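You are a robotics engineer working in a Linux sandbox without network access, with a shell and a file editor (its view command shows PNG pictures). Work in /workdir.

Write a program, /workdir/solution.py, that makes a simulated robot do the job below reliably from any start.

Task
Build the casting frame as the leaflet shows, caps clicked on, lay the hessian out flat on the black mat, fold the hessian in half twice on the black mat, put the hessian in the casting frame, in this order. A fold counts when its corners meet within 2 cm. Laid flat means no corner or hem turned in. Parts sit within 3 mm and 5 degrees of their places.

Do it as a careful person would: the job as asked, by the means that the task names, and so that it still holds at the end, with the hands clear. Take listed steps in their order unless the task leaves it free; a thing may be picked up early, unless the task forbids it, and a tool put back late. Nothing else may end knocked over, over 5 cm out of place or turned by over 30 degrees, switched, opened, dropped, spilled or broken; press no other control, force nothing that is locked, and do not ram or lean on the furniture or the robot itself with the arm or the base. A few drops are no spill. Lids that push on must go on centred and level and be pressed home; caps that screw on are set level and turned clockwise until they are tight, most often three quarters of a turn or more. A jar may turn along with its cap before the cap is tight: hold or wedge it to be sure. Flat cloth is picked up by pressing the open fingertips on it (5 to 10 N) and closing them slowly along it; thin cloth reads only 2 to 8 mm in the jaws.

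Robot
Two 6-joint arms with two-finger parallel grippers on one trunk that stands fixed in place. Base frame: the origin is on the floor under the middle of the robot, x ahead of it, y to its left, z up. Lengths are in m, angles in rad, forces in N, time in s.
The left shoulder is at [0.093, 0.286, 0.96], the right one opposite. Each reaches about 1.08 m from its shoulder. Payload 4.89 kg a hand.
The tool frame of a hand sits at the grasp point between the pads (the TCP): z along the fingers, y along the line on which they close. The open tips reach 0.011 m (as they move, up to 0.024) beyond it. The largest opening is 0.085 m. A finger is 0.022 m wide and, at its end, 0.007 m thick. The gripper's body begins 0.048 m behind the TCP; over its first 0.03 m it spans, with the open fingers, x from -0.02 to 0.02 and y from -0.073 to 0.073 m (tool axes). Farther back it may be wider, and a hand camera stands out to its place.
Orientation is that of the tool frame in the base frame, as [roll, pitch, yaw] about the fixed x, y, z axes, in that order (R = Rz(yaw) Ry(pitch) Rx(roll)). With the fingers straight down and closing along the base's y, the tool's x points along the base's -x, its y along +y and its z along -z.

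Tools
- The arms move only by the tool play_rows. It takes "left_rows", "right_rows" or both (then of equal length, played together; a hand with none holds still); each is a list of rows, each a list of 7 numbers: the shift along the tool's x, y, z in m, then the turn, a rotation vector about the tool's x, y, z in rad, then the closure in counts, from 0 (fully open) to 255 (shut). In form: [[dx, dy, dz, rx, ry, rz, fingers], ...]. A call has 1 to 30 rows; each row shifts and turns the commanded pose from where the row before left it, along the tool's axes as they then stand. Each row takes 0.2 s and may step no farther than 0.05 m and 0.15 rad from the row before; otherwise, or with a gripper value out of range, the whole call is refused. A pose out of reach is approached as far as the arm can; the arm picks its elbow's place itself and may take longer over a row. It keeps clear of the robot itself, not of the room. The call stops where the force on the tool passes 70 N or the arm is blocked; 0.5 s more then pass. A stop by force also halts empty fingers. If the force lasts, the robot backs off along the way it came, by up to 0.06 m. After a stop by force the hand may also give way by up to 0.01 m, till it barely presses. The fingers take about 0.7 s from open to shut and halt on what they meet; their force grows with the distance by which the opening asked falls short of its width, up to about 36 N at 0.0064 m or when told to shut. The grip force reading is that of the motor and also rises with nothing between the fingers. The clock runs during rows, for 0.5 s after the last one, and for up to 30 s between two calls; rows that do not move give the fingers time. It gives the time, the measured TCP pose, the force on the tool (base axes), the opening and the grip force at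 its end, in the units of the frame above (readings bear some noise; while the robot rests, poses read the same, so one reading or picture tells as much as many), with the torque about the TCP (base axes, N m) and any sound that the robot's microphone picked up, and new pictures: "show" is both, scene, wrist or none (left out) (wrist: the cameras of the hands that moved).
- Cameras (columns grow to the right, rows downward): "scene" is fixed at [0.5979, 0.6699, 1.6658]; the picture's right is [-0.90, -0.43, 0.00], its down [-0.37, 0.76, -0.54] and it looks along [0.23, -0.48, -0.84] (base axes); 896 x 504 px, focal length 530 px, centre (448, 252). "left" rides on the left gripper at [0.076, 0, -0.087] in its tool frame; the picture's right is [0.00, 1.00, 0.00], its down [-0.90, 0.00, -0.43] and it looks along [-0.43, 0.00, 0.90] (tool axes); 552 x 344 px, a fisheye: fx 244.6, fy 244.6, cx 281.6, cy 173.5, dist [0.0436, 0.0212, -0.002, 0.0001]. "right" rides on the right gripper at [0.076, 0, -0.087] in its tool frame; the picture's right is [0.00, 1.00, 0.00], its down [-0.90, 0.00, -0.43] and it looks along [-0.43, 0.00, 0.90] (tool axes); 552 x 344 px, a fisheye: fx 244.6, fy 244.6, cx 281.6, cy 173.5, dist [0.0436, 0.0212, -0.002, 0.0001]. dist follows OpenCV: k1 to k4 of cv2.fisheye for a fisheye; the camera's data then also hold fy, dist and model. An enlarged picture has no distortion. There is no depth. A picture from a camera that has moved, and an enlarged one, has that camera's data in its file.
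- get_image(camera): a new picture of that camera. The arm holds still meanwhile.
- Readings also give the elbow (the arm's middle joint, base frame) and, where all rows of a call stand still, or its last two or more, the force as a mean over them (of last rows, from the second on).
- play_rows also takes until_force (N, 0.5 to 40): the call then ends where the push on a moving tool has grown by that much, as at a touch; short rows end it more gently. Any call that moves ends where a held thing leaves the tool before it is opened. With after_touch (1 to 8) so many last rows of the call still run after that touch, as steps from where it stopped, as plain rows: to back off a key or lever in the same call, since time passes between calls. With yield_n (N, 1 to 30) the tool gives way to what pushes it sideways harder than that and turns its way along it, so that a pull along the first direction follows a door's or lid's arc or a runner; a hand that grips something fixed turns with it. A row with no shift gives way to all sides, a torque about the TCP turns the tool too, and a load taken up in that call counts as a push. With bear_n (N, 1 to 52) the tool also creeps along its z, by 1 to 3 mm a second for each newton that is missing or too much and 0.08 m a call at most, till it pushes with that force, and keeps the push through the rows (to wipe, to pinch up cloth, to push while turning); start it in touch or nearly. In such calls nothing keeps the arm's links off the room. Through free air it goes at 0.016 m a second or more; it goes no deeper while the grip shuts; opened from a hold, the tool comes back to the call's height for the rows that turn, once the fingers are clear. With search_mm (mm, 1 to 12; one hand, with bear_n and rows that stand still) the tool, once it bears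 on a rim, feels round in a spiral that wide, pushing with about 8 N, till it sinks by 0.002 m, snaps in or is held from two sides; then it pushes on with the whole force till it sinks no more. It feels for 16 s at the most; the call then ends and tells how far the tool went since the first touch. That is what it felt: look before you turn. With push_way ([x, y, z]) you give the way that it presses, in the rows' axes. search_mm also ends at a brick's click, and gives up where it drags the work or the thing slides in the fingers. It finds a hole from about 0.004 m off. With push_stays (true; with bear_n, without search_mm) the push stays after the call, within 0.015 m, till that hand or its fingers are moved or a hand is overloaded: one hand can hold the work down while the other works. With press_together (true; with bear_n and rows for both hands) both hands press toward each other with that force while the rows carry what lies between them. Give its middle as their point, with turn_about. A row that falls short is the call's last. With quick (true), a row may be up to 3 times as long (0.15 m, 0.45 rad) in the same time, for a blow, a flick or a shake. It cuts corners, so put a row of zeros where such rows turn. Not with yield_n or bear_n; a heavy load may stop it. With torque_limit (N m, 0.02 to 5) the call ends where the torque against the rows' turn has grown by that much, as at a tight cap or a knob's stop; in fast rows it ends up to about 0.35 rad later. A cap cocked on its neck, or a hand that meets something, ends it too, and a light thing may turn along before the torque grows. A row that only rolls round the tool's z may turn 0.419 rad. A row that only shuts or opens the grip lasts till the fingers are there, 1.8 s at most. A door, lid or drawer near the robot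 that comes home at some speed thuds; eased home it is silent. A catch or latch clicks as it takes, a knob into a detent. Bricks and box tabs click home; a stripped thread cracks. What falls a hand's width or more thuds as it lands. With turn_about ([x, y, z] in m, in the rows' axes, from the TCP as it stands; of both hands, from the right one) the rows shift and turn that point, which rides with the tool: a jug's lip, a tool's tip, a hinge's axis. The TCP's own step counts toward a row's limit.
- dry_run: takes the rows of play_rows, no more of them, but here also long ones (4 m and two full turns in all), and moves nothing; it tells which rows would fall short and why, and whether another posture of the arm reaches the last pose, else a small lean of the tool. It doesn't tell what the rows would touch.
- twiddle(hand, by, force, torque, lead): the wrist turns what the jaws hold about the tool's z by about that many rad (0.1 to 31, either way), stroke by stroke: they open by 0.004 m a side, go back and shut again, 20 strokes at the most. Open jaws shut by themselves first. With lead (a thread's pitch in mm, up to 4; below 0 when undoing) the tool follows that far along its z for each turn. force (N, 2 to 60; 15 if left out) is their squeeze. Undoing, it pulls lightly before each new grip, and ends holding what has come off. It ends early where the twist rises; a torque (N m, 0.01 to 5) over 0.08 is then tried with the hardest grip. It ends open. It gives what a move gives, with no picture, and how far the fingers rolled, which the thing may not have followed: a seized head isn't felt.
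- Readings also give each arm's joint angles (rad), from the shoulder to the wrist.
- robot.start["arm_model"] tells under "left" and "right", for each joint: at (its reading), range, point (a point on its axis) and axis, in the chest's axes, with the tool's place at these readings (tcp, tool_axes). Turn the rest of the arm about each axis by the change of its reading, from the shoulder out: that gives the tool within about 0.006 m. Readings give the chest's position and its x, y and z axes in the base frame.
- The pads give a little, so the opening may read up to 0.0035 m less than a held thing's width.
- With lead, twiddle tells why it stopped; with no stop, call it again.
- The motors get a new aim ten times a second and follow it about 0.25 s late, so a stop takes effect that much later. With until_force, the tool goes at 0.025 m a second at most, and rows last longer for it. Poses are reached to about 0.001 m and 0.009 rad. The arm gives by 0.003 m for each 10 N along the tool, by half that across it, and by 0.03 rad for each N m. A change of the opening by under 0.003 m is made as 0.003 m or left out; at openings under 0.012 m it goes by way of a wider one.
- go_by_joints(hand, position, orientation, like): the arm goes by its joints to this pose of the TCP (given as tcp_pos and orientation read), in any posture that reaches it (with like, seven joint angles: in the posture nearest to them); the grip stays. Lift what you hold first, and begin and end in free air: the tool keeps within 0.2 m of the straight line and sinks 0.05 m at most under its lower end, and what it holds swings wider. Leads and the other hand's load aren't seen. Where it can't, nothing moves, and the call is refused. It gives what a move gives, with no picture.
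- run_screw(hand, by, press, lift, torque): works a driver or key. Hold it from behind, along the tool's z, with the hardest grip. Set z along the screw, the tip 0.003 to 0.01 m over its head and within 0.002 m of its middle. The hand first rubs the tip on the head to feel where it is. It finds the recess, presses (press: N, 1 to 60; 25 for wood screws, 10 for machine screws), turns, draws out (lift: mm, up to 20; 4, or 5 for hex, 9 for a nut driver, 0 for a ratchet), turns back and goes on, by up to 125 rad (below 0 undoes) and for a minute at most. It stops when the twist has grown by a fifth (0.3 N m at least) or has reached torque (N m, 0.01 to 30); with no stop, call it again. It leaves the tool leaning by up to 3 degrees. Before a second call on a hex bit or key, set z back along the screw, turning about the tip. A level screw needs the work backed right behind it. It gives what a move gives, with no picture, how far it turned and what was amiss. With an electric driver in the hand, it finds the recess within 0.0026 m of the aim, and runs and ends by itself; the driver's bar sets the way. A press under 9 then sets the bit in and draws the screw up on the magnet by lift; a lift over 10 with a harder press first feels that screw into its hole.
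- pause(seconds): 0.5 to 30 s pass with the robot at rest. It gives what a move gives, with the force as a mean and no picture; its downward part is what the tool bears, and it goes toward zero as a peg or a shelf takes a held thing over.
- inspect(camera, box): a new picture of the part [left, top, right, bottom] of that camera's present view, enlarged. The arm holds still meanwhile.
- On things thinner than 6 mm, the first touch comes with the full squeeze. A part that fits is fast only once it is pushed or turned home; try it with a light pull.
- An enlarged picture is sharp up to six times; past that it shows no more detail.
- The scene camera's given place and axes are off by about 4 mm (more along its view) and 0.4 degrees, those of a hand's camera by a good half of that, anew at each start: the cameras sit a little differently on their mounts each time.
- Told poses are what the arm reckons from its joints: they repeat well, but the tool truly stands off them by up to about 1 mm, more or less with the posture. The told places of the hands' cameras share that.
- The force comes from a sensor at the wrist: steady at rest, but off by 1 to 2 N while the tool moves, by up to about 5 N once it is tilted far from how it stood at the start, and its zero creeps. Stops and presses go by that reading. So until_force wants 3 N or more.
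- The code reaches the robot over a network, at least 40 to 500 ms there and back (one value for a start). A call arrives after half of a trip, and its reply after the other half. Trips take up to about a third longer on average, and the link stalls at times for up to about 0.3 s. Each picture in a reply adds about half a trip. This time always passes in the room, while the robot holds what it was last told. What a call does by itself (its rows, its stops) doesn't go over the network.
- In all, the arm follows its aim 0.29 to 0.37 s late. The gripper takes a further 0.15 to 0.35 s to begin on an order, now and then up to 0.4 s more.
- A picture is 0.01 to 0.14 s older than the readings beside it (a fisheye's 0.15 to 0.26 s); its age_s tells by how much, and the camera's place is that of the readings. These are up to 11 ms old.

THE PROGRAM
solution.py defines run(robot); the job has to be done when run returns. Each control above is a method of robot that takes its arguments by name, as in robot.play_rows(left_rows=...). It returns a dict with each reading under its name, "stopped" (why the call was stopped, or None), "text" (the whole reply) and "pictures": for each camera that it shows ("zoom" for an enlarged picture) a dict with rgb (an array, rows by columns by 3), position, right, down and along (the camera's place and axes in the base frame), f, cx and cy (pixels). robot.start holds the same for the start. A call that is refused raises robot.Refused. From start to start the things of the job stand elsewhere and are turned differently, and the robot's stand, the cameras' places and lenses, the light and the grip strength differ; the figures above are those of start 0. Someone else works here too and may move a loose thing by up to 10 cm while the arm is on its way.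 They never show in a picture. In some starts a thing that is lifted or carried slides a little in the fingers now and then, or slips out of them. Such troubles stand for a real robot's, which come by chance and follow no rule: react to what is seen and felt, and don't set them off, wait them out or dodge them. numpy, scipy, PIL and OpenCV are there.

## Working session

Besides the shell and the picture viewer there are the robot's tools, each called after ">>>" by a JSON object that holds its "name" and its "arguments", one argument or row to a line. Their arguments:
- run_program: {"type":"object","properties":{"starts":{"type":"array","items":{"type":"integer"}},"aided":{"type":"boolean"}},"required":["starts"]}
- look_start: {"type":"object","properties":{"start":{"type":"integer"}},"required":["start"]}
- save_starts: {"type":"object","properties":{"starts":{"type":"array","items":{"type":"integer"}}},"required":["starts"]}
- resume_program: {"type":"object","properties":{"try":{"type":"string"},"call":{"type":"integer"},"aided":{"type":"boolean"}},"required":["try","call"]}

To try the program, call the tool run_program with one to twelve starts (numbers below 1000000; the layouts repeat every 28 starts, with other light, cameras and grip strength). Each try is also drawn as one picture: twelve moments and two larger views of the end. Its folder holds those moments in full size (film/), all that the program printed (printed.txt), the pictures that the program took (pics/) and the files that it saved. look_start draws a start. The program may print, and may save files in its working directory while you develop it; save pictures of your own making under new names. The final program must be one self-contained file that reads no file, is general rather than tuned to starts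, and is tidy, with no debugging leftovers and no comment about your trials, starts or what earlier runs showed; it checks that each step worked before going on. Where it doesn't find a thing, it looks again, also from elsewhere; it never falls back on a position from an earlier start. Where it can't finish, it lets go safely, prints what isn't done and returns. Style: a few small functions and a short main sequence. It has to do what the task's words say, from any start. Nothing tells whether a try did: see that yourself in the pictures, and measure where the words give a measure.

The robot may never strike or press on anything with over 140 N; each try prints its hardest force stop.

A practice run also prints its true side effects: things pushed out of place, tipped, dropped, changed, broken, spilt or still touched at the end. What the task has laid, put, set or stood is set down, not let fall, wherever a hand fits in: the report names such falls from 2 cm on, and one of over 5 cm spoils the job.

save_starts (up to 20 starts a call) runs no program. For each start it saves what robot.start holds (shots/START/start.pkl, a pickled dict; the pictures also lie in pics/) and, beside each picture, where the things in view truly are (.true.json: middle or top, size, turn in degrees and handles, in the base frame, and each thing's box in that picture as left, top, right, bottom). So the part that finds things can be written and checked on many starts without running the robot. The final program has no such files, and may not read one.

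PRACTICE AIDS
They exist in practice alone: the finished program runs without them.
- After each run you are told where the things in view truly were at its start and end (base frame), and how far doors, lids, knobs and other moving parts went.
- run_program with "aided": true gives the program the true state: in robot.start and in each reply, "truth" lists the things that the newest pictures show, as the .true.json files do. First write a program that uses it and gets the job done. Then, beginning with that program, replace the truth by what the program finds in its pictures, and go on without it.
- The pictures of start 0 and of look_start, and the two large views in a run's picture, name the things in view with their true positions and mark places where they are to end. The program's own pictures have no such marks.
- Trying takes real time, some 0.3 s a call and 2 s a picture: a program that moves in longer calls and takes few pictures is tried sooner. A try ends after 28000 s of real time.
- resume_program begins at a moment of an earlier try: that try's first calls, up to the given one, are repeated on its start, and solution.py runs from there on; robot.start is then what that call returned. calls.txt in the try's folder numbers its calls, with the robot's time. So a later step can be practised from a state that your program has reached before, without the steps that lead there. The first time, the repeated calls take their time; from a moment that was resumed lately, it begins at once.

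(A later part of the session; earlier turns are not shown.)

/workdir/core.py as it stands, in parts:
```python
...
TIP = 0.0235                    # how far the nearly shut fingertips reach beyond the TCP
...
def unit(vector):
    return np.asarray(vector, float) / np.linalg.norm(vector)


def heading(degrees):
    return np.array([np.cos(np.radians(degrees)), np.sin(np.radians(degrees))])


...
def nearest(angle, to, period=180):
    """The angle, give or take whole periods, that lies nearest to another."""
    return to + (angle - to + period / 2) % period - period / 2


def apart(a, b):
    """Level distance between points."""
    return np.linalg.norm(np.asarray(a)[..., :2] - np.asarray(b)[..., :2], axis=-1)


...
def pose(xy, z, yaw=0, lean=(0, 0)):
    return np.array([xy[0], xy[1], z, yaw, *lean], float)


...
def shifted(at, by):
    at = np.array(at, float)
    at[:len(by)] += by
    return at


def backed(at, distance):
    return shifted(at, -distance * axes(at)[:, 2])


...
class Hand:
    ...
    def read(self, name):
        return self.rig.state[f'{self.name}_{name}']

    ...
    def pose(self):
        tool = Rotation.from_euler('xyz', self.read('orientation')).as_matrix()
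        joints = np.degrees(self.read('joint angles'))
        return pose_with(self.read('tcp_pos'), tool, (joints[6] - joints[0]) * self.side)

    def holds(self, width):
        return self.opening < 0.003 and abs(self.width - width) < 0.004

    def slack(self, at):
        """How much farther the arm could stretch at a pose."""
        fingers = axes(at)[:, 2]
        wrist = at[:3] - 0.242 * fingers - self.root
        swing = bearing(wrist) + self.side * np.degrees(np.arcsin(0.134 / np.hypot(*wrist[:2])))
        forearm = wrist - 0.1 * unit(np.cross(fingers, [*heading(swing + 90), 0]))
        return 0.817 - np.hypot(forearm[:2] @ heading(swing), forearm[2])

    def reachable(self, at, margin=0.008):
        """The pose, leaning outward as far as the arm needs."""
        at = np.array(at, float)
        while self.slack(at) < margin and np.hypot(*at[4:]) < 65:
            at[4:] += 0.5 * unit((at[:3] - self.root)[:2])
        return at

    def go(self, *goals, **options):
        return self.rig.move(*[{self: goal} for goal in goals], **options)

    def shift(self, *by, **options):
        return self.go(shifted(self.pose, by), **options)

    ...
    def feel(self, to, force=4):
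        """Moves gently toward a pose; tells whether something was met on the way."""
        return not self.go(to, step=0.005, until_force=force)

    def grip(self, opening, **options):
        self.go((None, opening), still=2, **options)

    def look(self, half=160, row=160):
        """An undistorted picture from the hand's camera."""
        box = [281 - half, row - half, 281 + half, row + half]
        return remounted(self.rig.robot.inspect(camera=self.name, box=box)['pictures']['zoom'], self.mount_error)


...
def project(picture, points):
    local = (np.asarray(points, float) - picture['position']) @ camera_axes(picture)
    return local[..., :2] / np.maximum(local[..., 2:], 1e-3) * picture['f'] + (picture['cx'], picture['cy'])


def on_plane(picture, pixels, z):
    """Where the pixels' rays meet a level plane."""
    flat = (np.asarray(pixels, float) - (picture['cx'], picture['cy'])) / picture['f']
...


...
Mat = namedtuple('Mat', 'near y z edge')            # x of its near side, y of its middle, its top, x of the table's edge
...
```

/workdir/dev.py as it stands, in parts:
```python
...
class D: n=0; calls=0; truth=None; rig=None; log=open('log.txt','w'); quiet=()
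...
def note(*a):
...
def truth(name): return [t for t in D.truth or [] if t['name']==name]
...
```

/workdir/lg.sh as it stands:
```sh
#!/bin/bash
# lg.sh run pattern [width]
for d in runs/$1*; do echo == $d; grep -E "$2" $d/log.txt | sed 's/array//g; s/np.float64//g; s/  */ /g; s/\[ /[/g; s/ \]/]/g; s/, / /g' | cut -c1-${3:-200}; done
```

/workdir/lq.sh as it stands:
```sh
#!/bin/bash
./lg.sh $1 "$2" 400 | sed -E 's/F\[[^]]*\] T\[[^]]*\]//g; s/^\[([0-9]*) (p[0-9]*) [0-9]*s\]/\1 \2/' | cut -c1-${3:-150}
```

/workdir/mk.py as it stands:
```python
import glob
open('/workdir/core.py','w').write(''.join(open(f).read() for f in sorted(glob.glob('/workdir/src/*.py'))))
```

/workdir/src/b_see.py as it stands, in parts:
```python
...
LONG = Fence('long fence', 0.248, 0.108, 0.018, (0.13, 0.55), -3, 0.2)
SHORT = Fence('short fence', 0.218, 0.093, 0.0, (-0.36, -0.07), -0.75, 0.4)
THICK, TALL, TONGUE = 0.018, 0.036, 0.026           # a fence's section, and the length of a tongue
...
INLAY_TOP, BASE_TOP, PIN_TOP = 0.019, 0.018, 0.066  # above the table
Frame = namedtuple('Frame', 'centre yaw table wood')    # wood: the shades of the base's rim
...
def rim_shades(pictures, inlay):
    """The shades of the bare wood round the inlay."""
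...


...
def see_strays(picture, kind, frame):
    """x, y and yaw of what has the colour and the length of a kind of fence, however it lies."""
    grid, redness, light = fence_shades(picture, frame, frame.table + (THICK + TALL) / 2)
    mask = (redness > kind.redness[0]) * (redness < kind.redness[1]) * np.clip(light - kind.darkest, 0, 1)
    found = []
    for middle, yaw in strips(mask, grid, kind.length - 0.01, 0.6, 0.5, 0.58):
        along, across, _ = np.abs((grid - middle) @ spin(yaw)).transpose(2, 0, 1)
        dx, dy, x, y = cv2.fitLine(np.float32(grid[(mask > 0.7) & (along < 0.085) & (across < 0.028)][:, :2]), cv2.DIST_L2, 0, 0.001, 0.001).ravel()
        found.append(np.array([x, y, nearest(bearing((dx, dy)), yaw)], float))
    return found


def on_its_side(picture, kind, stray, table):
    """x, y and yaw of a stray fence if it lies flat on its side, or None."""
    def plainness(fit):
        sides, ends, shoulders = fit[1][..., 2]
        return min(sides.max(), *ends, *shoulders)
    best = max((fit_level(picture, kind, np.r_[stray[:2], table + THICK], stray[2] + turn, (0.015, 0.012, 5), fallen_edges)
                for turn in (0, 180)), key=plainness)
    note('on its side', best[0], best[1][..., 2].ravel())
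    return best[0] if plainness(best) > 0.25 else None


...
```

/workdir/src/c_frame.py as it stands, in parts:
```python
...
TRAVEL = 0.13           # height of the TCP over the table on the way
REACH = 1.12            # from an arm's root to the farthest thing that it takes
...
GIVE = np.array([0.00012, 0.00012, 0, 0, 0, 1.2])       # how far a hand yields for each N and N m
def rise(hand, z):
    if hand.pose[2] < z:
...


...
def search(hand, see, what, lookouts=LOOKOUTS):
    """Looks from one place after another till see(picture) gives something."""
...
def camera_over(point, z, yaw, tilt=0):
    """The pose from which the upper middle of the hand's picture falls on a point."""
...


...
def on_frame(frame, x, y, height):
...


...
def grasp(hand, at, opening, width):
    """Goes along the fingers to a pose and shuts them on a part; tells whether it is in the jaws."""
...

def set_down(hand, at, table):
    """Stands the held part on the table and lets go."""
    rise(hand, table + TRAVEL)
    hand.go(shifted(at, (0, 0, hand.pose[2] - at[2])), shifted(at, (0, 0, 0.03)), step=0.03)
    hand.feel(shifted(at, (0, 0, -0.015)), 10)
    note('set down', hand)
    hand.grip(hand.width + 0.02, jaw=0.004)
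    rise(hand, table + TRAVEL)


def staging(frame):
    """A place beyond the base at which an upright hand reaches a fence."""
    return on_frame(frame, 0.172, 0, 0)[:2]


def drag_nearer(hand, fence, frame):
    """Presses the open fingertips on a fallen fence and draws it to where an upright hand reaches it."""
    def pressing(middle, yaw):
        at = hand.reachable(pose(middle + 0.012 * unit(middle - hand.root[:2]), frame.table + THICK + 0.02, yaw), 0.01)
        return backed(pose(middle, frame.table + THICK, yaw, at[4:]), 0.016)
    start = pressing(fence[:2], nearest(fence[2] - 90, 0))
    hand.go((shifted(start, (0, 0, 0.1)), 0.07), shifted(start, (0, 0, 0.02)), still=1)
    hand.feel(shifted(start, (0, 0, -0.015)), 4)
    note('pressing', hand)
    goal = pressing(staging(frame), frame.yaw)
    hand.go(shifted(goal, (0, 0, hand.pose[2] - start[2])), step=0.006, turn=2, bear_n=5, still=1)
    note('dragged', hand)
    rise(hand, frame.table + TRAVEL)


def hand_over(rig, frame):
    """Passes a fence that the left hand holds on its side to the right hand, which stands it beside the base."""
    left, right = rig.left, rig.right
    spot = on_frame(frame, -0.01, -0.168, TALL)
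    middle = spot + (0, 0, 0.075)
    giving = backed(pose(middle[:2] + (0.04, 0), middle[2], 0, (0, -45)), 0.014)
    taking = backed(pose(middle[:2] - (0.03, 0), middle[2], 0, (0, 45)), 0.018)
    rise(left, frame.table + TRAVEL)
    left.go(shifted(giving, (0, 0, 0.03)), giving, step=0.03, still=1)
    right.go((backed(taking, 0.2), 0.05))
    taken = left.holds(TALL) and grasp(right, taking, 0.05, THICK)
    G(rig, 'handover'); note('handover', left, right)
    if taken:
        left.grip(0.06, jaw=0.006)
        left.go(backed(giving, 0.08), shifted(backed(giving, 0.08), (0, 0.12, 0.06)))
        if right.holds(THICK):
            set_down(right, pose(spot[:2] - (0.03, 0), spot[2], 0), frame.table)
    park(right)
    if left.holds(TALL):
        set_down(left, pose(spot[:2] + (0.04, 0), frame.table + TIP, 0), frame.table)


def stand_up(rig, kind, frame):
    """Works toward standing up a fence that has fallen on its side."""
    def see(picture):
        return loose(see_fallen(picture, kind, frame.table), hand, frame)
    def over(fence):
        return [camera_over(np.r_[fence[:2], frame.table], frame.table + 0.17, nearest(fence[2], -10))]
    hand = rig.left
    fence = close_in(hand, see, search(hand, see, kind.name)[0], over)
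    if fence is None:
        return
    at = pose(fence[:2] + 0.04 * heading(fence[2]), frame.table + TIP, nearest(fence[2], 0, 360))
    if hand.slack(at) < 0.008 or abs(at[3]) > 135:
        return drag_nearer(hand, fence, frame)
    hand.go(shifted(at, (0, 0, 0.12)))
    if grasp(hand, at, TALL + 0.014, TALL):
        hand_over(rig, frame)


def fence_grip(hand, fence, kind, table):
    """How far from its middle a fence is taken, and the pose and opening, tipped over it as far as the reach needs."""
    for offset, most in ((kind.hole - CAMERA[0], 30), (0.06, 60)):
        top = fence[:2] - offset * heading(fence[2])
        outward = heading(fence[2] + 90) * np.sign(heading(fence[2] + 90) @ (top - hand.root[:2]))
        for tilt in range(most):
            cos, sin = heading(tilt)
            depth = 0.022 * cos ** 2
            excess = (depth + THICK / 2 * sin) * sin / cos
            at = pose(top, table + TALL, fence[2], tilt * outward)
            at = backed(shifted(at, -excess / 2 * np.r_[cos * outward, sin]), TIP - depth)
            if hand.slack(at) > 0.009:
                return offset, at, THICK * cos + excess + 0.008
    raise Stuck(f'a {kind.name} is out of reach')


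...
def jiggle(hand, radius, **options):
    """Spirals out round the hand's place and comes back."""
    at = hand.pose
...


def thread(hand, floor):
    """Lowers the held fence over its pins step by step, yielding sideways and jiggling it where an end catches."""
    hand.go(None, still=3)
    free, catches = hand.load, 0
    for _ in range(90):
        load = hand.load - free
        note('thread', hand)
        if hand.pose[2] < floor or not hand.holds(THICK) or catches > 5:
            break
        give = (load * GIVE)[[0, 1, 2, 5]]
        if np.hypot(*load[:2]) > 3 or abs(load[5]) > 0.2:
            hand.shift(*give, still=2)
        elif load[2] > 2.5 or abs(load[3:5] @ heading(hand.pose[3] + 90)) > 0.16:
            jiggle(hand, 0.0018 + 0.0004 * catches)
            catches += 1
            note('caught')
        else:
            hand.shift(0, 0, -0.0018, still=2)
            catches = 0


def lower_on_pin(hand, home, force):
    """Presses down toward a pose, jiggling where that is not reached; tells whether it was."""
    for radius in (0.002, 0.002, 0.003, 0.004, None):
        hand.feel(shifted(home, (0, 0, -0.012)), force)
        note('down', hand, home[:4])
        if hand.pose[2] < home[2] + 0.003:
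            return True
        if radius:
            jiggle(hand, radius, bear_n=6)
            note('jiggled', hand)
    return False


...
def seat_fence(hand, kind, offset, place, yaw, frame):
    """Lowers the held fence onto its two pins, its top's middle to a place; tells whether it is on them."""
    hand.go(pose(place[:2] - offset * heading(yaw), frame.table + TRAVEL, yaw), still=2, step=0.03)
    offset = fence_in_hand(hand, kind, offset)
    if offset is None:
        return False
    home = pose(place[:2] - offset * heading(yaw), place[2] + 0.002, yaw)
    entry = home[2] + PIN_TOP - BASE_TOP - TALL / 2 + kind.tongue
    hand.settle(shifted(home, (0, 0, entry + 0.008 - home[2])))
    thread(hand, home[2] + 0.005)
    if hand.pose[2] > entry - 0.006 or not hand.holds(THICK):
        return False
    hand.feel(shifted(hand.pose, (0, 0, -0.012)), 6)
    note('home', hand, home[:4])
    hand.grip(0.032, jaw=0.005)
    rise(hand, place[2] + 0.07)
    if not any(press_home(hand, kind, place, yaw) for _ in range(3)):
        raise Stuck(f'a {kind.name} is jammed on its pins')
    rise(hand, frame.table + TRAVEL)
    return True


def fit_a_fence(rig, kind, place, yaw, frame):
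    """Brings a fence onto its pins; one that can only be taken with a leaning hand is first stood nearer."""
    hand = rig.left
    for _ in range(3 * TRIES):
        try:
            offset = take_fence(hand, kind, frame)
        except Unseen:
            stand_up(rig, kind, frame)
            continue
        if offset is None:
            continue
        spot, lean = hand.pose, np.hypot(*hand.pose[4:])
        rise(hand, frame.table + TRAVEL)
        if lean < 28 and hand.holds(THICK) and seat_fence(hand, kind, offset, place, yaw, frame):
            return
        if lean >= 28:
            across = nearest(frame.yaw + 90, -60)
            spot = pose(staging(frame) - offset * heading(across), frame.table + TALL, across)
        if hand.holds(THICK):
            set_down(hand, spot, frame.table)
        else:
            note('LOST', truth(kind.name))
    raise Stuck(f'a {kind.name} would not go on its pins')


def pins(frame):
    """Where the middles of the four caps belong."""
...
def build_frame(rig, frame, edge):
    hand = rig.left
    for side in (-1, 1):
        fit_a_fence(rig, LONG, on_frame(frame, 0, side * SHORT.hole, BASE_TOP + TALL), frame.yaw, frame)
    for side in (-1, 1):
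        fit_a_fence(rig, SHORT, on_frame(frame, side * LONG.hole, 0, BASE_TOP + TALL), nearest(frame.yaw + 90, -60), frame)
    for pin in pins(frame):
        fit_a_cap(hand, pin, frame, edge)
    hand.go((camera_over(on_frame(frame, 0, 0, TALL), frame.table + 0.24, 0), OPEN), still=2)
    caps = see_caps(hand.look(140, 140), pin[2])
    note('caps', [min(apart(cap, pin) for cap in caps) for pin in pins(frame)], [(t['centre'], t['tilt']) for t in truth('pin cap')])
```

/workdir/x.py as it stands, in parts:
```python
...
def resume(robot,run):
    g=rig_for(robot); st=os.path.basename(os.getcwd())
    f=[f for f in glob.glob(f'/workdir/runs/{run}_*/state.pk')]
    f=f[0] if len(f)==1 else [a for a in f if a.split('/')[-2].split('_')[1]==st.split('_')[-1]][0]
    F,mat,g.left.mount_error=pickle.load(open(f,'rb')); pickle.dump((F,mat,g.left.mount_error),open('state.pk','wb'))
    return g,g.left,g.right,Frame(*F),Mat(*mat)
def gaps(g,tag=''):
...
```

```bash
cd /workdir && python3 - <<'E'
b=open('src/b_see.py').read()
b=b.replace("kind.length - 0.01, 0.6, 0.5, 0.58)","kind.length - 0.01, 0.6, 0.5, 0.73)").replace("(0.015, 0.012, 5), fallen_edges","(0.015, 0.015, 5), fallen_edges")
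b=b.replace('''"""x, y and yaw of what has the colour and the length of a kind of fence, however it lies."""''','''"""x, y and yaw of what has the colour and the length of a kind of fence, however it lies; the likeliest first."""''')
open('src/b_see.py','w').write(b)
c=open('src/c_frame.py').read()
i=c.index('def set_down'); j=c.index('def hand_over')
c=c[:i]+'''def set_down(hand, at, table):
    """Lowers the held part onto the table and lets go."""
    rise(hand, table + TRAVEL)
    hand.go(shifted(at, (0, 0, hand.pose[2] - at[2])), shifted(at, (0, 0, 0.05)), step=0.03)
    hand.feel(shifted(at, (0, 0, -0.015)), 8)
    note('set down', hand)
    hand.grip(hand.width + 0.02, jaw=0.004)
    rise(hand, table + TRAVEL)


def staging(frame, offset, height):
    """The pose for standing a fence beyond the base, where an upright hand reaches it."""
    across = nearest(frame.yaw + 90, -60)
    return pose(on_frame(frame, 0.172, 0, 0)[:2] - offset * heading(across), frame.table + height, across)


def lift_clear(hand, stray, frame):
    """Takes a fence however it lies and lays it down in the open; tells whether the jaws got it."""
    at = pose(stray, frame.table + TIP, nearest(stray[2], -60))
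    hand.go((shifted(at, (0, 0, 0.14)), 0.052), shifted(at, (0, 0, 0.09)), still=1)
    hand.feel(at)
    hand.shift(0, 0, 0.003)
    hand.grip(0, jaw=0.004)
    note('lift clear', hand)
    held = hand.width > THICK / 2
    if not held:
        hand.grip(0.052)
    hand.shift(0, 0, 0.1, step=0.015)
    if held:
        set_down(hand, staging(frame, 0, TIP), frame.table)
    return held


def drag_clear(hand, stray, frame):
    """Presses the open fingertips on a fence and draws it into the open."""
    def pressing(middle, yaw):
        at = hand.reachable(pose(middle[:2] + 0.012 * unit(middle[:2] - hand.root[:2]), frame.table + THICK + 0.02, yaw), 0.01)
        return backed(pose(middle, frame.table + THICK, yaw, at[4:]), 0.016)
    start, goal = pressing(stray, nearest(stray[2] - 90, 0)), pressing(staging(frame, 0, 0), frame.yaw)
    hand.go((shifted(start, (0, 0, 0.11)), 0.07), shifted(start, (0, 0, 0.05)), still=1)
    hand.feel(shifted(start, (0, 0, -0.015)))
    note('pressing', hand)
    hand.go(shifted(goal, (0, 0, hand.pose[2] - start[2])), step=0.005, turn=2, bear_n=5, still=1)
    note('dragged', hand)
    rise(hand, frame.table + TRAVEL)


'''+c[j:]
i=c.index('def stand_up'); j=c.index('def fence_grip')
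c=c[:i]+'''def stand_up(rig, kind, frame, fitted):
    """Does the next thing toward standing up a fence that has fallen; fitted: (place, yaw) of those on their pins."""
    def see(picture):
        def is_fitted(stray, place, yaw):
            ends = stray[:2] + np.outer((-0.08, 0.08), heading(stray[2]))
            seen_at = on_plane(picture, project(picture, place), frame.table + TALL)
            return np.abs((ends - seen_at[:2]) @ heading(yaw + 90)).max() < 0.016
        return [stray for stray in see_strays(picture, kind, frame)
                if apart(stray, hand.root) < REACH and not any(is_fitted(stray, *seat) for seat in fitted)]
    hand = rig.left
    stray = search(hand, see, kind.name)[0]
    hand.go(camera_over(np.r_[stray[:2], frame.table], frame.table + 0.2, nearest(stray[2], -10)), still=2)
    picture = hand.look()
    stray = next((other for other in see(picture) if apart(other, stray) < 0.03), stray)
    lying = on_its_side(picture, kind, stray, frame.table)
    note('stray', stray, lying, [(t['centre'], t['yaw'], t['tilt']) for t in truth(kind.name)])
    if lying is not None:
        stray, at = lying, pose(lying[:2] + 0.04 * heading(lying[2]), frame.table + TIP, nearest(lying[2], 0, 360))
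        if hand.slack(at) > 0.008 and abs(at[3]) < 135:
            hand.go(shifted(at, (0, 0, 0.12)))
            if grasp(hand, at, TALL + 0.014, TALL):
                return hand_over(rig, frame)
    if hand.slack(pose(stray, frame.table + TIP)) < 0.008 or not lift_clear(hand, stray, frame):
        drag_clear(hand, stray, frame)


'''+c[j:]
i=c.index('def thread'); j=c.index('def lower_on_pin')
c=c[:i]+'''def thread(hand, entry, floor, outward):
    """Lowers the held fence over its pins step by step, yielding sideways.

    An end that catches on a pin's top is jiggled onto it; one that catches lower down is drawn off the other fence.
    """
    hand.go(None, still=3)
    free, jiggles, shifts = hand.load, 0, 0
    for _ in range(100):
        load, at = hand.load - free, hand.pose
        pitching = load[3:5] @ heading(at[3] + 90)
        note('thread', hand)
        if at[2] < floor or not hand.holds(THICK) or max(jiggles, shifts) > 8:
            break
        if np.hypot(*load[:2]) > 3 or abs(load[5]) > 0.2:
            hand.shift(*(load * GIVE)[[0, 1, 2, 5]], still=2)
        elif load[2] < 2.5 and abs(pitching) < 0.16:
            hand.shift(0, 0, -0.0018, still=2)
        elif at[2] > entry - 0.006:
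            jiggle(hand, 0.0018 + 0.0003 * jiggles)
            jiggles += 1
            note('caught')
        else:
            aside = 0.0012 * np.sign(pitching) * heading(at[3]) + 0.0006 * outward
            hand.go(shifted(at, (0, 0, 0.002)), shifted(at, (*aside, 0.002)), still=2)
            shifts += 1
            note('caught low')


'''+c[j:]
c=c.replace('''    thread(hand, home[2] + 0.005)
''','''    thread(hand, entry, home[2] + 0.005, outward)
''').replace('''    hand.feel(shifted(hand.pose, (0, 0, -0.012)), 6)
    note('home', hand, home[:4])
''','''    hand.feel(shifted(hand.pose, (0, 0, -0.012)), 6)
    hand.shift(*0.0022 * outward, still=1)
    note('home', hand, home[:4])
''').replace('''    entry = home[2] + PIN_TOP - BASE_TOP - TALL / 2 + kind.tongue
''','''    entry, outward = home[2] + PIN_TOP - BASE_TOP - TALL / 2 + kind.tongue, unit(place[:2] - frame.centre)
''')
c=c.replace("def fit_a_fence(rig, kind, place, yaw, frame):","def fit_a_fence(rig, kind, place, yaw, frame, fitted):").replace("stand_up(rig, kind, frame)\n            continue","stand_up(rig, kind, frame, fitted)\n            continue")
c=c.replace('''        if lean >= 28:
            across = nearest(frame.yaw + 90, -60)
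            spot = pose(staging(frame) - offset * heading(across), frame.table + TALL, across)
        if hand.holds(THICK):
            set_down(hand, spot, frame.table)''','''        if hand.holds(THICK):
            set_down(hand, spot if lean < 28 else staging(frame, offset, TALL), frame.table)''')
c=c.replace('''    for side in (-1, 1):
        fit_a_fence(rig, LONG, on_frame(frame, 0, side * SHORT.hole, BASE_TOP + TALL), frame.yaw, frame)
    for side in (-1, 1):
        fit_a_fence(rig, SHORT, on_frame(frame, side * LONG.hole, 0, BASE_TOP + TALL), nearest(frame.yaw + 90, -60), frame)
''','''    for kind, x, y, yaw in ((LONG, 0, SHORT.hole, frame.yaw), (SHORT, LONG.hole, 0, nearest(frame.yaw + 90, -60))):
        seats = [(on_frame(frame, side * x, side * y, BASE_TOP + TALL), yaw) for side in (-1, 1)]
        for done, seat in enumerate(seats):
            fit_a_fence(rig, kind, *seat, frame, seats[:done])
''')
open('src/c_frame.py','w').write(c)
x=open('x.py').read()
x=x.replace("    return g,g.left,g.right,Frame(*F),Mat(*mat)","""    if len(F)==3:
        P=[pickle.load(open(os.path.dirname(f)+'/p00%d.pkl'%i,'rb')) for i in range(2,7)]
        F=(*F,rim_shades(P,np.r_[F[0],F[2]+INLAY_TOP,F[1]]))
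    return g,g.left,g.right,Frame(*F),Mat(*mat)""")
open('x.py','w').write(x)
E
python3 mk.py; cat > solution.py <<'E'
import sys; sys.path.insert(0,'/workdir')
from x import *
def run(robot):
    g,L,R,F,mat=resume(robot,'080')
    def T(tag):
        g.robot.get_image(camera='scene'); note(tag,[(t['name'][0],t['centre'],t['yaw'],t['tilt']) for t in D.truth if 'fence' in t['name']])
    core.G=lambda r,t:T(t)
    seats = [(on_frame(F, 0, side * SHORT.hole, BASE_TOP + TALL), F.yaw) for side in (-1, 1)]
    fit_a_fence(g,LONG,*seats[1],F,seats[:1]); T('end')
E
```

```text
(no output)
```

>>> {"name": "resume_program", "arguments": {
  "try": "080_start59",
  "call": 80,
  "aided": true
}}

```text
start 59: the program ran to its end; ended at 435 s after 169 calls; force stops 0; side effects: none; picture: runs/081_start59/film.png
truly, at the start (base frame, m): long fence middle [0.944, 0.293, 0.759], turned -92.0 degrees; short fence middle [0.984, 0.016, 0.758], turned -93.0 degrees; long fence middle [1.025, 0.327, 0.758], turned -75.0 degrees; short fence middle [1.044, 0.019, 0.758], turned -88.0 degrees; pin cap middle [0.723, 0.47, 0.749], turned 18.0 degrees; pin cap middle [0.687, 0.496, 0.749], turned 1.0 degrees; pin cap middle [0.924, 0.457, 0.749], turned 5.0 degrees; pin cap middle [0.872, 0.49, 0.749], turned 31.0 degrees; hessian middle [0.782, -0.016, 0.759], its own corners [[0.764, 0.093, 0.743], [0.796, -0.004, 0.743], [0.867, -0.114, 0.743], [0.679, -0.031, 0.743]], 35% lying open; black mat top [0.785, -0.015, 0.742], turned -90.0 degrees; casting frame top [0.77, 0.305, 0.761], turned -90.0 degrees; red peg middle [0.79, -0.26, 0.748], turned -95.0 degrees
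truly, at the end (base frame, m): long fence middle [0.77, 0.398, 0.776], turned 0.0 degrees; short fence middle [0.984, 0.016, 0.758], turned -93.0 degrees; long fence middle [0.771, 0.212, 0.776], turned 0.0 degrees; short fence middle [1.044, 0.019, 0.758], turned -88.0 degrees; pin cap middle [0.723, 0.47, 0.749], turned 18.0 degrees; pin cap middle [0.687, 0.496, 0.749], turned 1.0 degrees; pin cap middle [0.924, 0.457, 0.749], turned 5.0 degrees; pin cap middle [0.872, 0.49, 0.749], turned 31.0 degrees; hessian middle [0.782, -0.016, 0.759], its own corners [[0.764, 0.093, 0.743], [0.796, -0.004, 0.743], [0.867, -0.114, 0.743], [0.679, -0.031, 0.743]], 35% lying open; black mat top [0.785, -0.015, 0.742], turned -90.0 degrees; casting frame top [0.77, 0.305, 0.761], turned -90.0 degrees; red peg middle [0.79, -0.26, 0.748], turned -95.0 degrees; yellow peg middle [0.85, -0.26, 0.748], turned -86.0 degrees; grey t-shirt middle [0.894, -0.53, 0.742], its own corners (two of the hem, then the upper outer ends) [[0.634, -0.712, 0.742], [0.634, -0.348, 0.743], [1.021, -0.255, 0.743], [1.021, -0.805, 0.743]], the middle of its top edge [1.118, -0.53, 0.742], 100% lying open
```

>>> {"name": "resume_program", "arguments": {
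  "try": "080_start66",
  "call": 87,
  "aided": true
}}

```text
start 66: the program ran to its end; ended at 632 s after 256 calls; force stops 0; side effects: none; picture: runs/082_start66/film.png
truly, at the start (base frame, m): long fence middle [0.953, 0.342, 0.758], turned -88.0 degrees; short fence middle [0.98, 0.02, 0.758], turned -90.0 degrees; long fence middle [1.017, 0.282, 0.758], turned -96.0 degrees; short fence middle [1.03, 0.02, 0.758], turned -90.0 degrees; pin cap middle [0.634, 0.468, 0.749], turned 38.0 degrees; pin cap middle [0.753, 0.497, 0.749], turned 8.0 degrees; pin cap middle [0.811, 0.475, 0.749], turned 1.0 degrees; pin cap middle [0.893, 0.449, 0.749], turned -10.0 degrees; hessian middle [0.782, -0.016, 0.759], its own corners [[0.764, 0.093, 0.743], [0.796, -0.004, 0.743], [0.867, -0.114, 0.743], [0.679, -0.031, 0.743]], 35% lying open; black mat top [0.785, -0.015, 0.742], turned -90.0 degrees; casting frame top [0.77, 0.305, 0.761], turned -90.0 degrees; red peg middle [0.79, -0.26, 0.748], turned -95.0 degrees; yellow peg middle [0.85, -0.26, 0.748], turned -86.0 degrees
truly, at the end (base frame, m): long fence middle [0.771, 0.212, 0.776], turned 0.0 degrees; short fence middle [0.98, 0.02, 0.758], turned -90.0 degrees; long fence middle [0.77, 0.399, 0.776], turned -180.0 degrees; short fence middle [1.03, 0.02, 0.758], turned -90.0 degrees; pin cap middle [0.634, 0.468, 0.749], turned 38.0 degrees; pin cap middle [0.753, 0.497, 0.749], turned 8.0 degrees; pin cap middle [0.811, 0.475, 0.749], turned 1.0 degrees; pin cap middle [0.893, 0.449, 0.749], turned -10.0 degrees; hessian middle [0.782, -0.016, 0.759], its own corners [[0.764, 0.093, 0.743], [0.796, -0.004, 0.743], [0.867, -0.114, 0.743], [0.679, -0.031, 0.743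]], 35% lying open; black mat top [0.785, -0.015, 0.742], turned -90.0 degrees; casting frame top [0.77, 0.305, 0.761], turned -90.0 degrees; red peg middle [0.79, -0.26, 0.748], turned -95.0 degrees; yellow peg middle [0.85, -0.26, 0.748], turned -86.0 degrees; grey t-shirt middle [0.894, -0.53, 0.742], its own corners (two of the hem, then the upper outer ends) [[0.634, -0.712, 0.742], [0.634, -0.348, 0.743], [1.021, -0.255, 0.743], [1.021, -0.805, 0.743]], the middle of its top edge [1.118, -0.53, 0.742], 100% lying open
```

```bash
cd /workdir && ./lq.sh 08[12] 'stray|lift|pressing|dragged|set down|handover \[|end|stopped|gripped|caught|home' 200
```

```text
== runs/081_start59
14 p7 stray [0.9209 0.2969 -90.066] None [([0.921 0.297 0.757] -90.0 59) ([0.771 0.212 0.776] 0.0 0)]
18 p7 lift clear L[0.9205 0.2969 0.7819][-90.1 -0. 0.]  w=0.0
22 p7 pressing L[0.9204 0.297 0.7746][0.1 0.1 0.1]  w=0.0687
23 p7 dragged L[0.9409 0.304 0.7747][-0. 0.1 -0.]  w=0.0692
38 p14 stray [0.9395 0.3065 -87.0926] [0.9396 0.3038 -87.0186] [([0.94 0.304 0.749] -87.0 90) ([0.771 0.212 0.776] 0.0 0)]
46 p14 gripped L[0.9419 0.2632 0.7634][-87.1 -0.3 0.3]  w=0.036
56 p14 gripped R[0.73 0.1246 0.8636][0.2 -0.2 45.1]  w=0.0181
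57 p15 handover [('l' [0.758 0.138 0.85] 0.0 45) ('s' [0.984 0.016 0.758] -93.0 0) ('l' [0.771 0.212 0.776] 0.0 0) ('s' [1.044 0.019 0.758] -88.0 0)]
62 p15 set down R[0.7291 0.1374 0.7793][-0.1 0. 0.1]  w=0.0181
77 p17 gripped L[0.7234 0.1375 0.7769][-0. -0. -0.2]  w=0.0181
90 p18 caught
92 p18 caught
108 p18 caught low
112 p18 caught low
116 p18 caught low
121 p18 caught low
124 p18 caught low
129 p18 caught low
134 p18 caught low
138 p18 caught low
143 p18 caught low
145 p18 home L[0.7375 0.3991 0.8198][0. -0.2 -0.3]  w=0.0181 [0.7365 0.3983 0.7957 0.0432]
161 p18 pressed home [9.5458 0.9458] [([0.77 0.398 0.776] 0) ([0.771 0.212 0.776] 0)]
167 p18 pressed home [0.8458 0.8458] [([0.77 0.398 0.776] 0) ([0.771 0.212 0.776] 0)]
169 p19 end [('l' [0.77 0.398 0.776] 0.0 0) ('s' [0.984 0.016 0.758] -93.0 0) ('l' [0.771 0.212 0.776] 0.0 0) ('s' [1.044 0.019 0.758] -88.0 0)]
== runs/082_start66
14 p7 stray [1.0497 0.2809 -95.8904] None [([0.771 0.212 0.776] 0.0 0) ([1.049 0.279 0.76] -96.0 38)]
16 p7 pressing L[1.0433 0.2816 0.7937][-6. 25.1 -3.8]  w=0.0688
17 p7 dragged L[0.9523 0.3041 0.756][0.3 0.5 -0.]  w=0.0691
32 p14 stray [1.0497 0.2818 -95.8802] None [([0.771 0.212 0.776] 0.0 0) ([1.049 0.279 0.76] -96.0 38)]
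34 p14 pressing L[1.0437 0.282 0.7927][-5.8 25.3 -3.5]  w=0.0701
35 p14 dragged L[0.9528 0.3047 0.7558][0.2 0.5 -0.]  w=0.0704
50 p21 stray [1.0502 0.2818 -95.8841] None [([0.771 0.212 0.776] 0.0 0) ([1.049 0.279 0.76] -96.0 39)]
52 p21 pressing L[1.044 0.2826 0.7924][-6. 25.9 -3.7]  w=0.0698
53 p21 dragged L[0.9528 0.3039 0.7559][0. 0.1 -0.]  w=0.0701
68 p28 stray [1.0508 0.2813 -95.8264] None [([0.771 0.212 0.776] 0.0 0) ([1.049 0.279 0.76] -96.0 40)]
70 p28 pressing L[1.044 0.2815 0.7921][-5.9 25.7 -3.7]  w=0.0701
71 p28 dragged L[0.9527 0.3042 0.7557][0.2 0.4 0.]  w=0.0704
86 p35 stray [1.051 0.2809 -95.8978] None [([0.771 0.212 0.776] 0.0 0) ([1.05 0.279 0.759] -96.0 41)]
88 p35 pressing L[1.0452 0.2819 0.7913][-5.8 26. -3.3]  w=0.0688
89 p35 dragged L[0.9526 0.3045 0.756][0.1 0.2 -0.1]  w=0.0691
104 p42 stray [1.0529 0.2813 -95.8391] None [([0.771 0.212 0.776] 0.0 0) ([1.052 0.279 0.759] -96.0 48)]
106 p42 pressing L[1.0461 0.2826 0.7881][-5.9 26.3 -3.8]  w=0.0691
107 p42 dragged L[0.9527 0.3041 0.7561][0.2 0. -0.1]  w=0.0698
122 p49 stray [1.0469 0.2829 -90.0966] [1.0486 0.28 90.0965] [([0.771 0.212 0.776] 0.0 0) ([1.048 0.279 0.749] -90.0 90)]
124 p49 pressing L[1.0422 0.2808 0.7791][-0.2 25.2 -3.4]  w=0.0701
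125 p49 dragged L[0.9462 0.3047 0.7735][0.4 0.1 -0.1]  w=0.0707
140 p56 stray [0.9512 0.3006 -89.2436] [0.9509 0.299 90.7721] [([0.771 0.212 0.776] 0.0 0) ([0.95 0.298 0.749] -89.0 90)]
148 p56 gripped L[0.9507 0.3385 0.7629][90.9 -0. 0.2]  w=0.036
158 p56 gripped R[0.7305 0.1253 0.8628][-0.1 0.4 44.9]  w=0.018
159 p57 handover [('l' [0.771 0.212 0.776] 0.0 0) ('s' [0.98 0.02 0.758] -90.0 0) ('l' [0.761 0.138 0.851] 180.0 45) ('s' [1.03 0.02 0.758] -90.0 0)]
164 p57 set down R[0.7308 0.1374 0.7775][-0.1 -0. -0.]  w=0.018
179 p59 gripped L[0.7311 0.1378 0.7762][-0.1 -0.5 0.2]  w=0.018
196 p60 caught
197 p60 caught low
199 p60 caught
202 p60 caught low
207 p60 caught low
211 p60 caught
213 p60 caught low
216 p60 caught low
219 p60 caught
246 p60 home L[0.7404 0.3989 0.7933][0.2 -0.2 -0.1]  w=0.018 [0.7404 0.3988 0.7951 0.0383]
254 p60 pressed home [0.8097 1.1097] [([0.771 0.212 0.776] 0) ([0.77 0.399 0.776] 0)]
256 p61 end [('l' [0.771 0.212 0.776] 0.0 0) ('s' [0.98 0.02 0.758] -90.0 0) ('l' [0.77 0.399 0.776] -180.0 0) ('s' [1.03 0.02 0.758] -90.0 0)]
```

```bash
cd /workdir && awk -F'[][]' '{split($2,a," "); if (a[1]>=88 && a[1]<=122) print}' runs/081_start59/log.txt | cut -c1-140 | sed -E 's/ [0-9]+s\]//; s/  +/ /g; s/ p[0-9]+//; s/ w=.*//; s/thread //'; grep "in hand" runs/08[12]*/log.txt | cut -c1-250; for d in runs/080*; do echo -n "$(grep -c caught $d/log.txt) "; done
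```

```text
[88 L[0.7373 0.3984 0.8471][ 0. 0.3 -0.2] F[1.3, 0.0, 0.0] T[0.0, -0.08, 0.02]
[89 L[0.7371 0.3989 0.8445][-0.1 0.1 0.1] F[2.5, -1.1, 0.2] T[0.04, -0.18, -0.07]
[90 caught
[90 L[0.7373 0.3988 0.8444][0.2 0.2 0.2] F[2.8, -0.6, -1.0] T[0.0, -0.01, -0.06]
[91 L[0.7371 0.3984 0.8435][0.3 0.5 0.2] F[2.9, 0.1, 0.1] T[-0.01, -0.17, 0.01]
[92 caught
[92 L[0.7372 0.3985 0.8427][0.3 0.3 0.2] F[2.7, 0.2, -0.9] T[-0.03, 0.04, -0.01]
[93 L[0.737 0.3981 0.8417][0.3 0.5 0.2] F[3.4, 0.3, -0.2] T[-0.02, -0.11, 0.01]
[94 L[0.737 0.3981 0.8416][0.3 0.5 0.2] F[3.1, 0.5, -0.3] T[-0.06, -0.14, 0.01]
[95 L[0.7374 0.3983 0.8405][0.3 0.2 0.2] F[1.2, 0.3, 0.0] T[-0.02, 0.0, 0.01]
[96 L[0.7374 0.3984 0.8391][0.3 0.1 0.2] F[0.2, -0.2, -0.3] T[0.03, 0.01, 0.02]
[97 L[0.7374 0.3981 0.8371][0.3 0.1 0.2] F[0.3, 0.0, -0.4] T[0.01, 0.05, 0.01]
[98 L[0.7375 0.3984 0.8359][0.3 0.1 0.2] F[0.3, -0.2, -0.5] T[0.04, 0.07, 0.0]
[99 L[0.7375 0.3982 0.8334][0.2 0.1 0.2] F[0.0, 0.2, 0.2] T[-0.03, 0.03, 0.01]
[100 L[0.7375 0.3983 0.8324][0.2 0.2 0.2] F[-0.8, -0.1, 0.8] T[0.0, -0.05, 0.02]
[101 L[0.7371 0.3985 0.8305][0.2 0.3 0.2] F[-0.7, 0.2, 1.0] T[-0.03, -0.05, -0.01]
[102 L[0.7373 0.3983 0.8284][0.2 0.2 0.2] F[0.4, 0.1, 0.7] T[-0.05, 0.06, -0.01]
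[103 L[0.7371 0.3984 0.827 ][0.2 0.2 0.2] F[0.4, -0.1, 0.6] T[-0.01, 0.03, 0.0]
[104 L[0.7375 0.3982 0.8248][0.2 0.2 0.2] F[0.3, -0.5, 0.4] T[0.06, 0.0, 0.0]
[105 L[0.7373 0.3982 0.8228][0.2 0.2 0.2] F[0.3, -0.5, -0.1] T[0.05, 0.02, 0.0]
[106 L[0.7372 0.3983 0.8222][0.3 0.2 0.2] F[-0.2, -0.6, 1.3] T[0.08, -0.03, 0.0]
[107 L[0.7371 0.3982 0.8206][0.3 0.3 0.2] F[-0.3, -0.8, 2.8] T[0.06, -0.05, 0.02]
[108 caught low
[108 L[0.7371 0.3985 0.8206][0.2 0.3 0.1] F[2.3, -2.2, -0.8] T[-0.03, -0.03, -0.01]
[109 L[0.7371 0.3986 0.8207][0.2 0.3 0.1] F[2.4, -2.1, -0.6] T[0.01, 0.0, -0.01]
[110 L[0.7372 0.3987 0.8208][0.1 0.3 0.1] F[2.4, -1.8, -0.7] T[0.0, -0.01, -0.05]
[111 L[0.7371 0.3987 0.8205][0.1 0.3 0.2] F[0.1, -0.7, 3.0] T[0.05, -0.09, -0.08]
[112 caught low
[112 L[0.737 0.3988 0.8206][0.1 0.3 0.1] F[5.6, -1.8, -1.2] T[0.02, -0.01, -0.08]
[113 L[0.737 0.3988 0.8206][0.1 0.3 0.1] F[5.6, -1.5, -1.0] T[0.01, 0.0, -0.07]
[114 L[0.737 0.3988 0.8208][0.1 0.3 0.2] F[0.8, -0.7, -1.7] T[0.04, -0.08, -0.08]
[115 L[0.737 0.3987 0.8207][0.1 0.3 0.2] F[0.0, -0.5, 3.5] T[0.04, 0.0, -0.07]
[116 caught low
[116 L[0.737 0.3988 0.8206][0.1 0.3 0.1] F[5.6, -1.7, -1.3] T[0.01, -0.01, -0.07]
[117 L[0.737 0.399 0.8207][0.1 0.3 0.1] F[2.6, -2.8, -0.8] T[0.03, -0.02, -0.09]
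[118 L[0.737 0.399 0.8208][-0.1 0.3 0. ] F[1.3, -0.9, -1.4] T[0.05, 0.04, 0.17]
[119 L[0.737 0.3989 0.8208][-0.1 0.3 0.1] F[0.5, -0.6, 0.9] T[0.06, 0.07, 0.16]
[120 L[0.7369 0.3989 0.8201][-0.2 0.4 0.1] F[-0.5, -0.8, 4.1] T[0.06, 0.04, 0.12]
[121 caught low
[121 L[0.737 0.3988 0.82 ][-0.2 0.4 -0.1] F[-1.3, -3.4, 1.9] T[-0.03, -0.03, 0.15]
[122 L[0.7371 0.3987 0.8199][-0.2 0.4 -0. ] F[-2.6, -1.5, 2.0] T[0.03, -0.02, 0.12]
runs/081_start59/log.txt:[80 p18 255s] in hand [ 0.2347 -0.3778  4.8304] [0.2686 0.2093 0.     0.8679 0.     0.4056] 0.0181 [([0.77, 0.398, 0.85], 4), ([0.771, 0.212, 0.776], 0)]
runs/082_start66/log.txt:[182 p60 444s] in hand [-1.8054  0.3305 -4.3726] [0.2938 0.2257 0.     0.8309 0.     0.5462] 0.0180 [([0.771, 0.212, 0.776], 0), ([0.769, 0.399, 0.853], 1)]
8 4 15 0 5 8 23 1 6 9 1 3 
```

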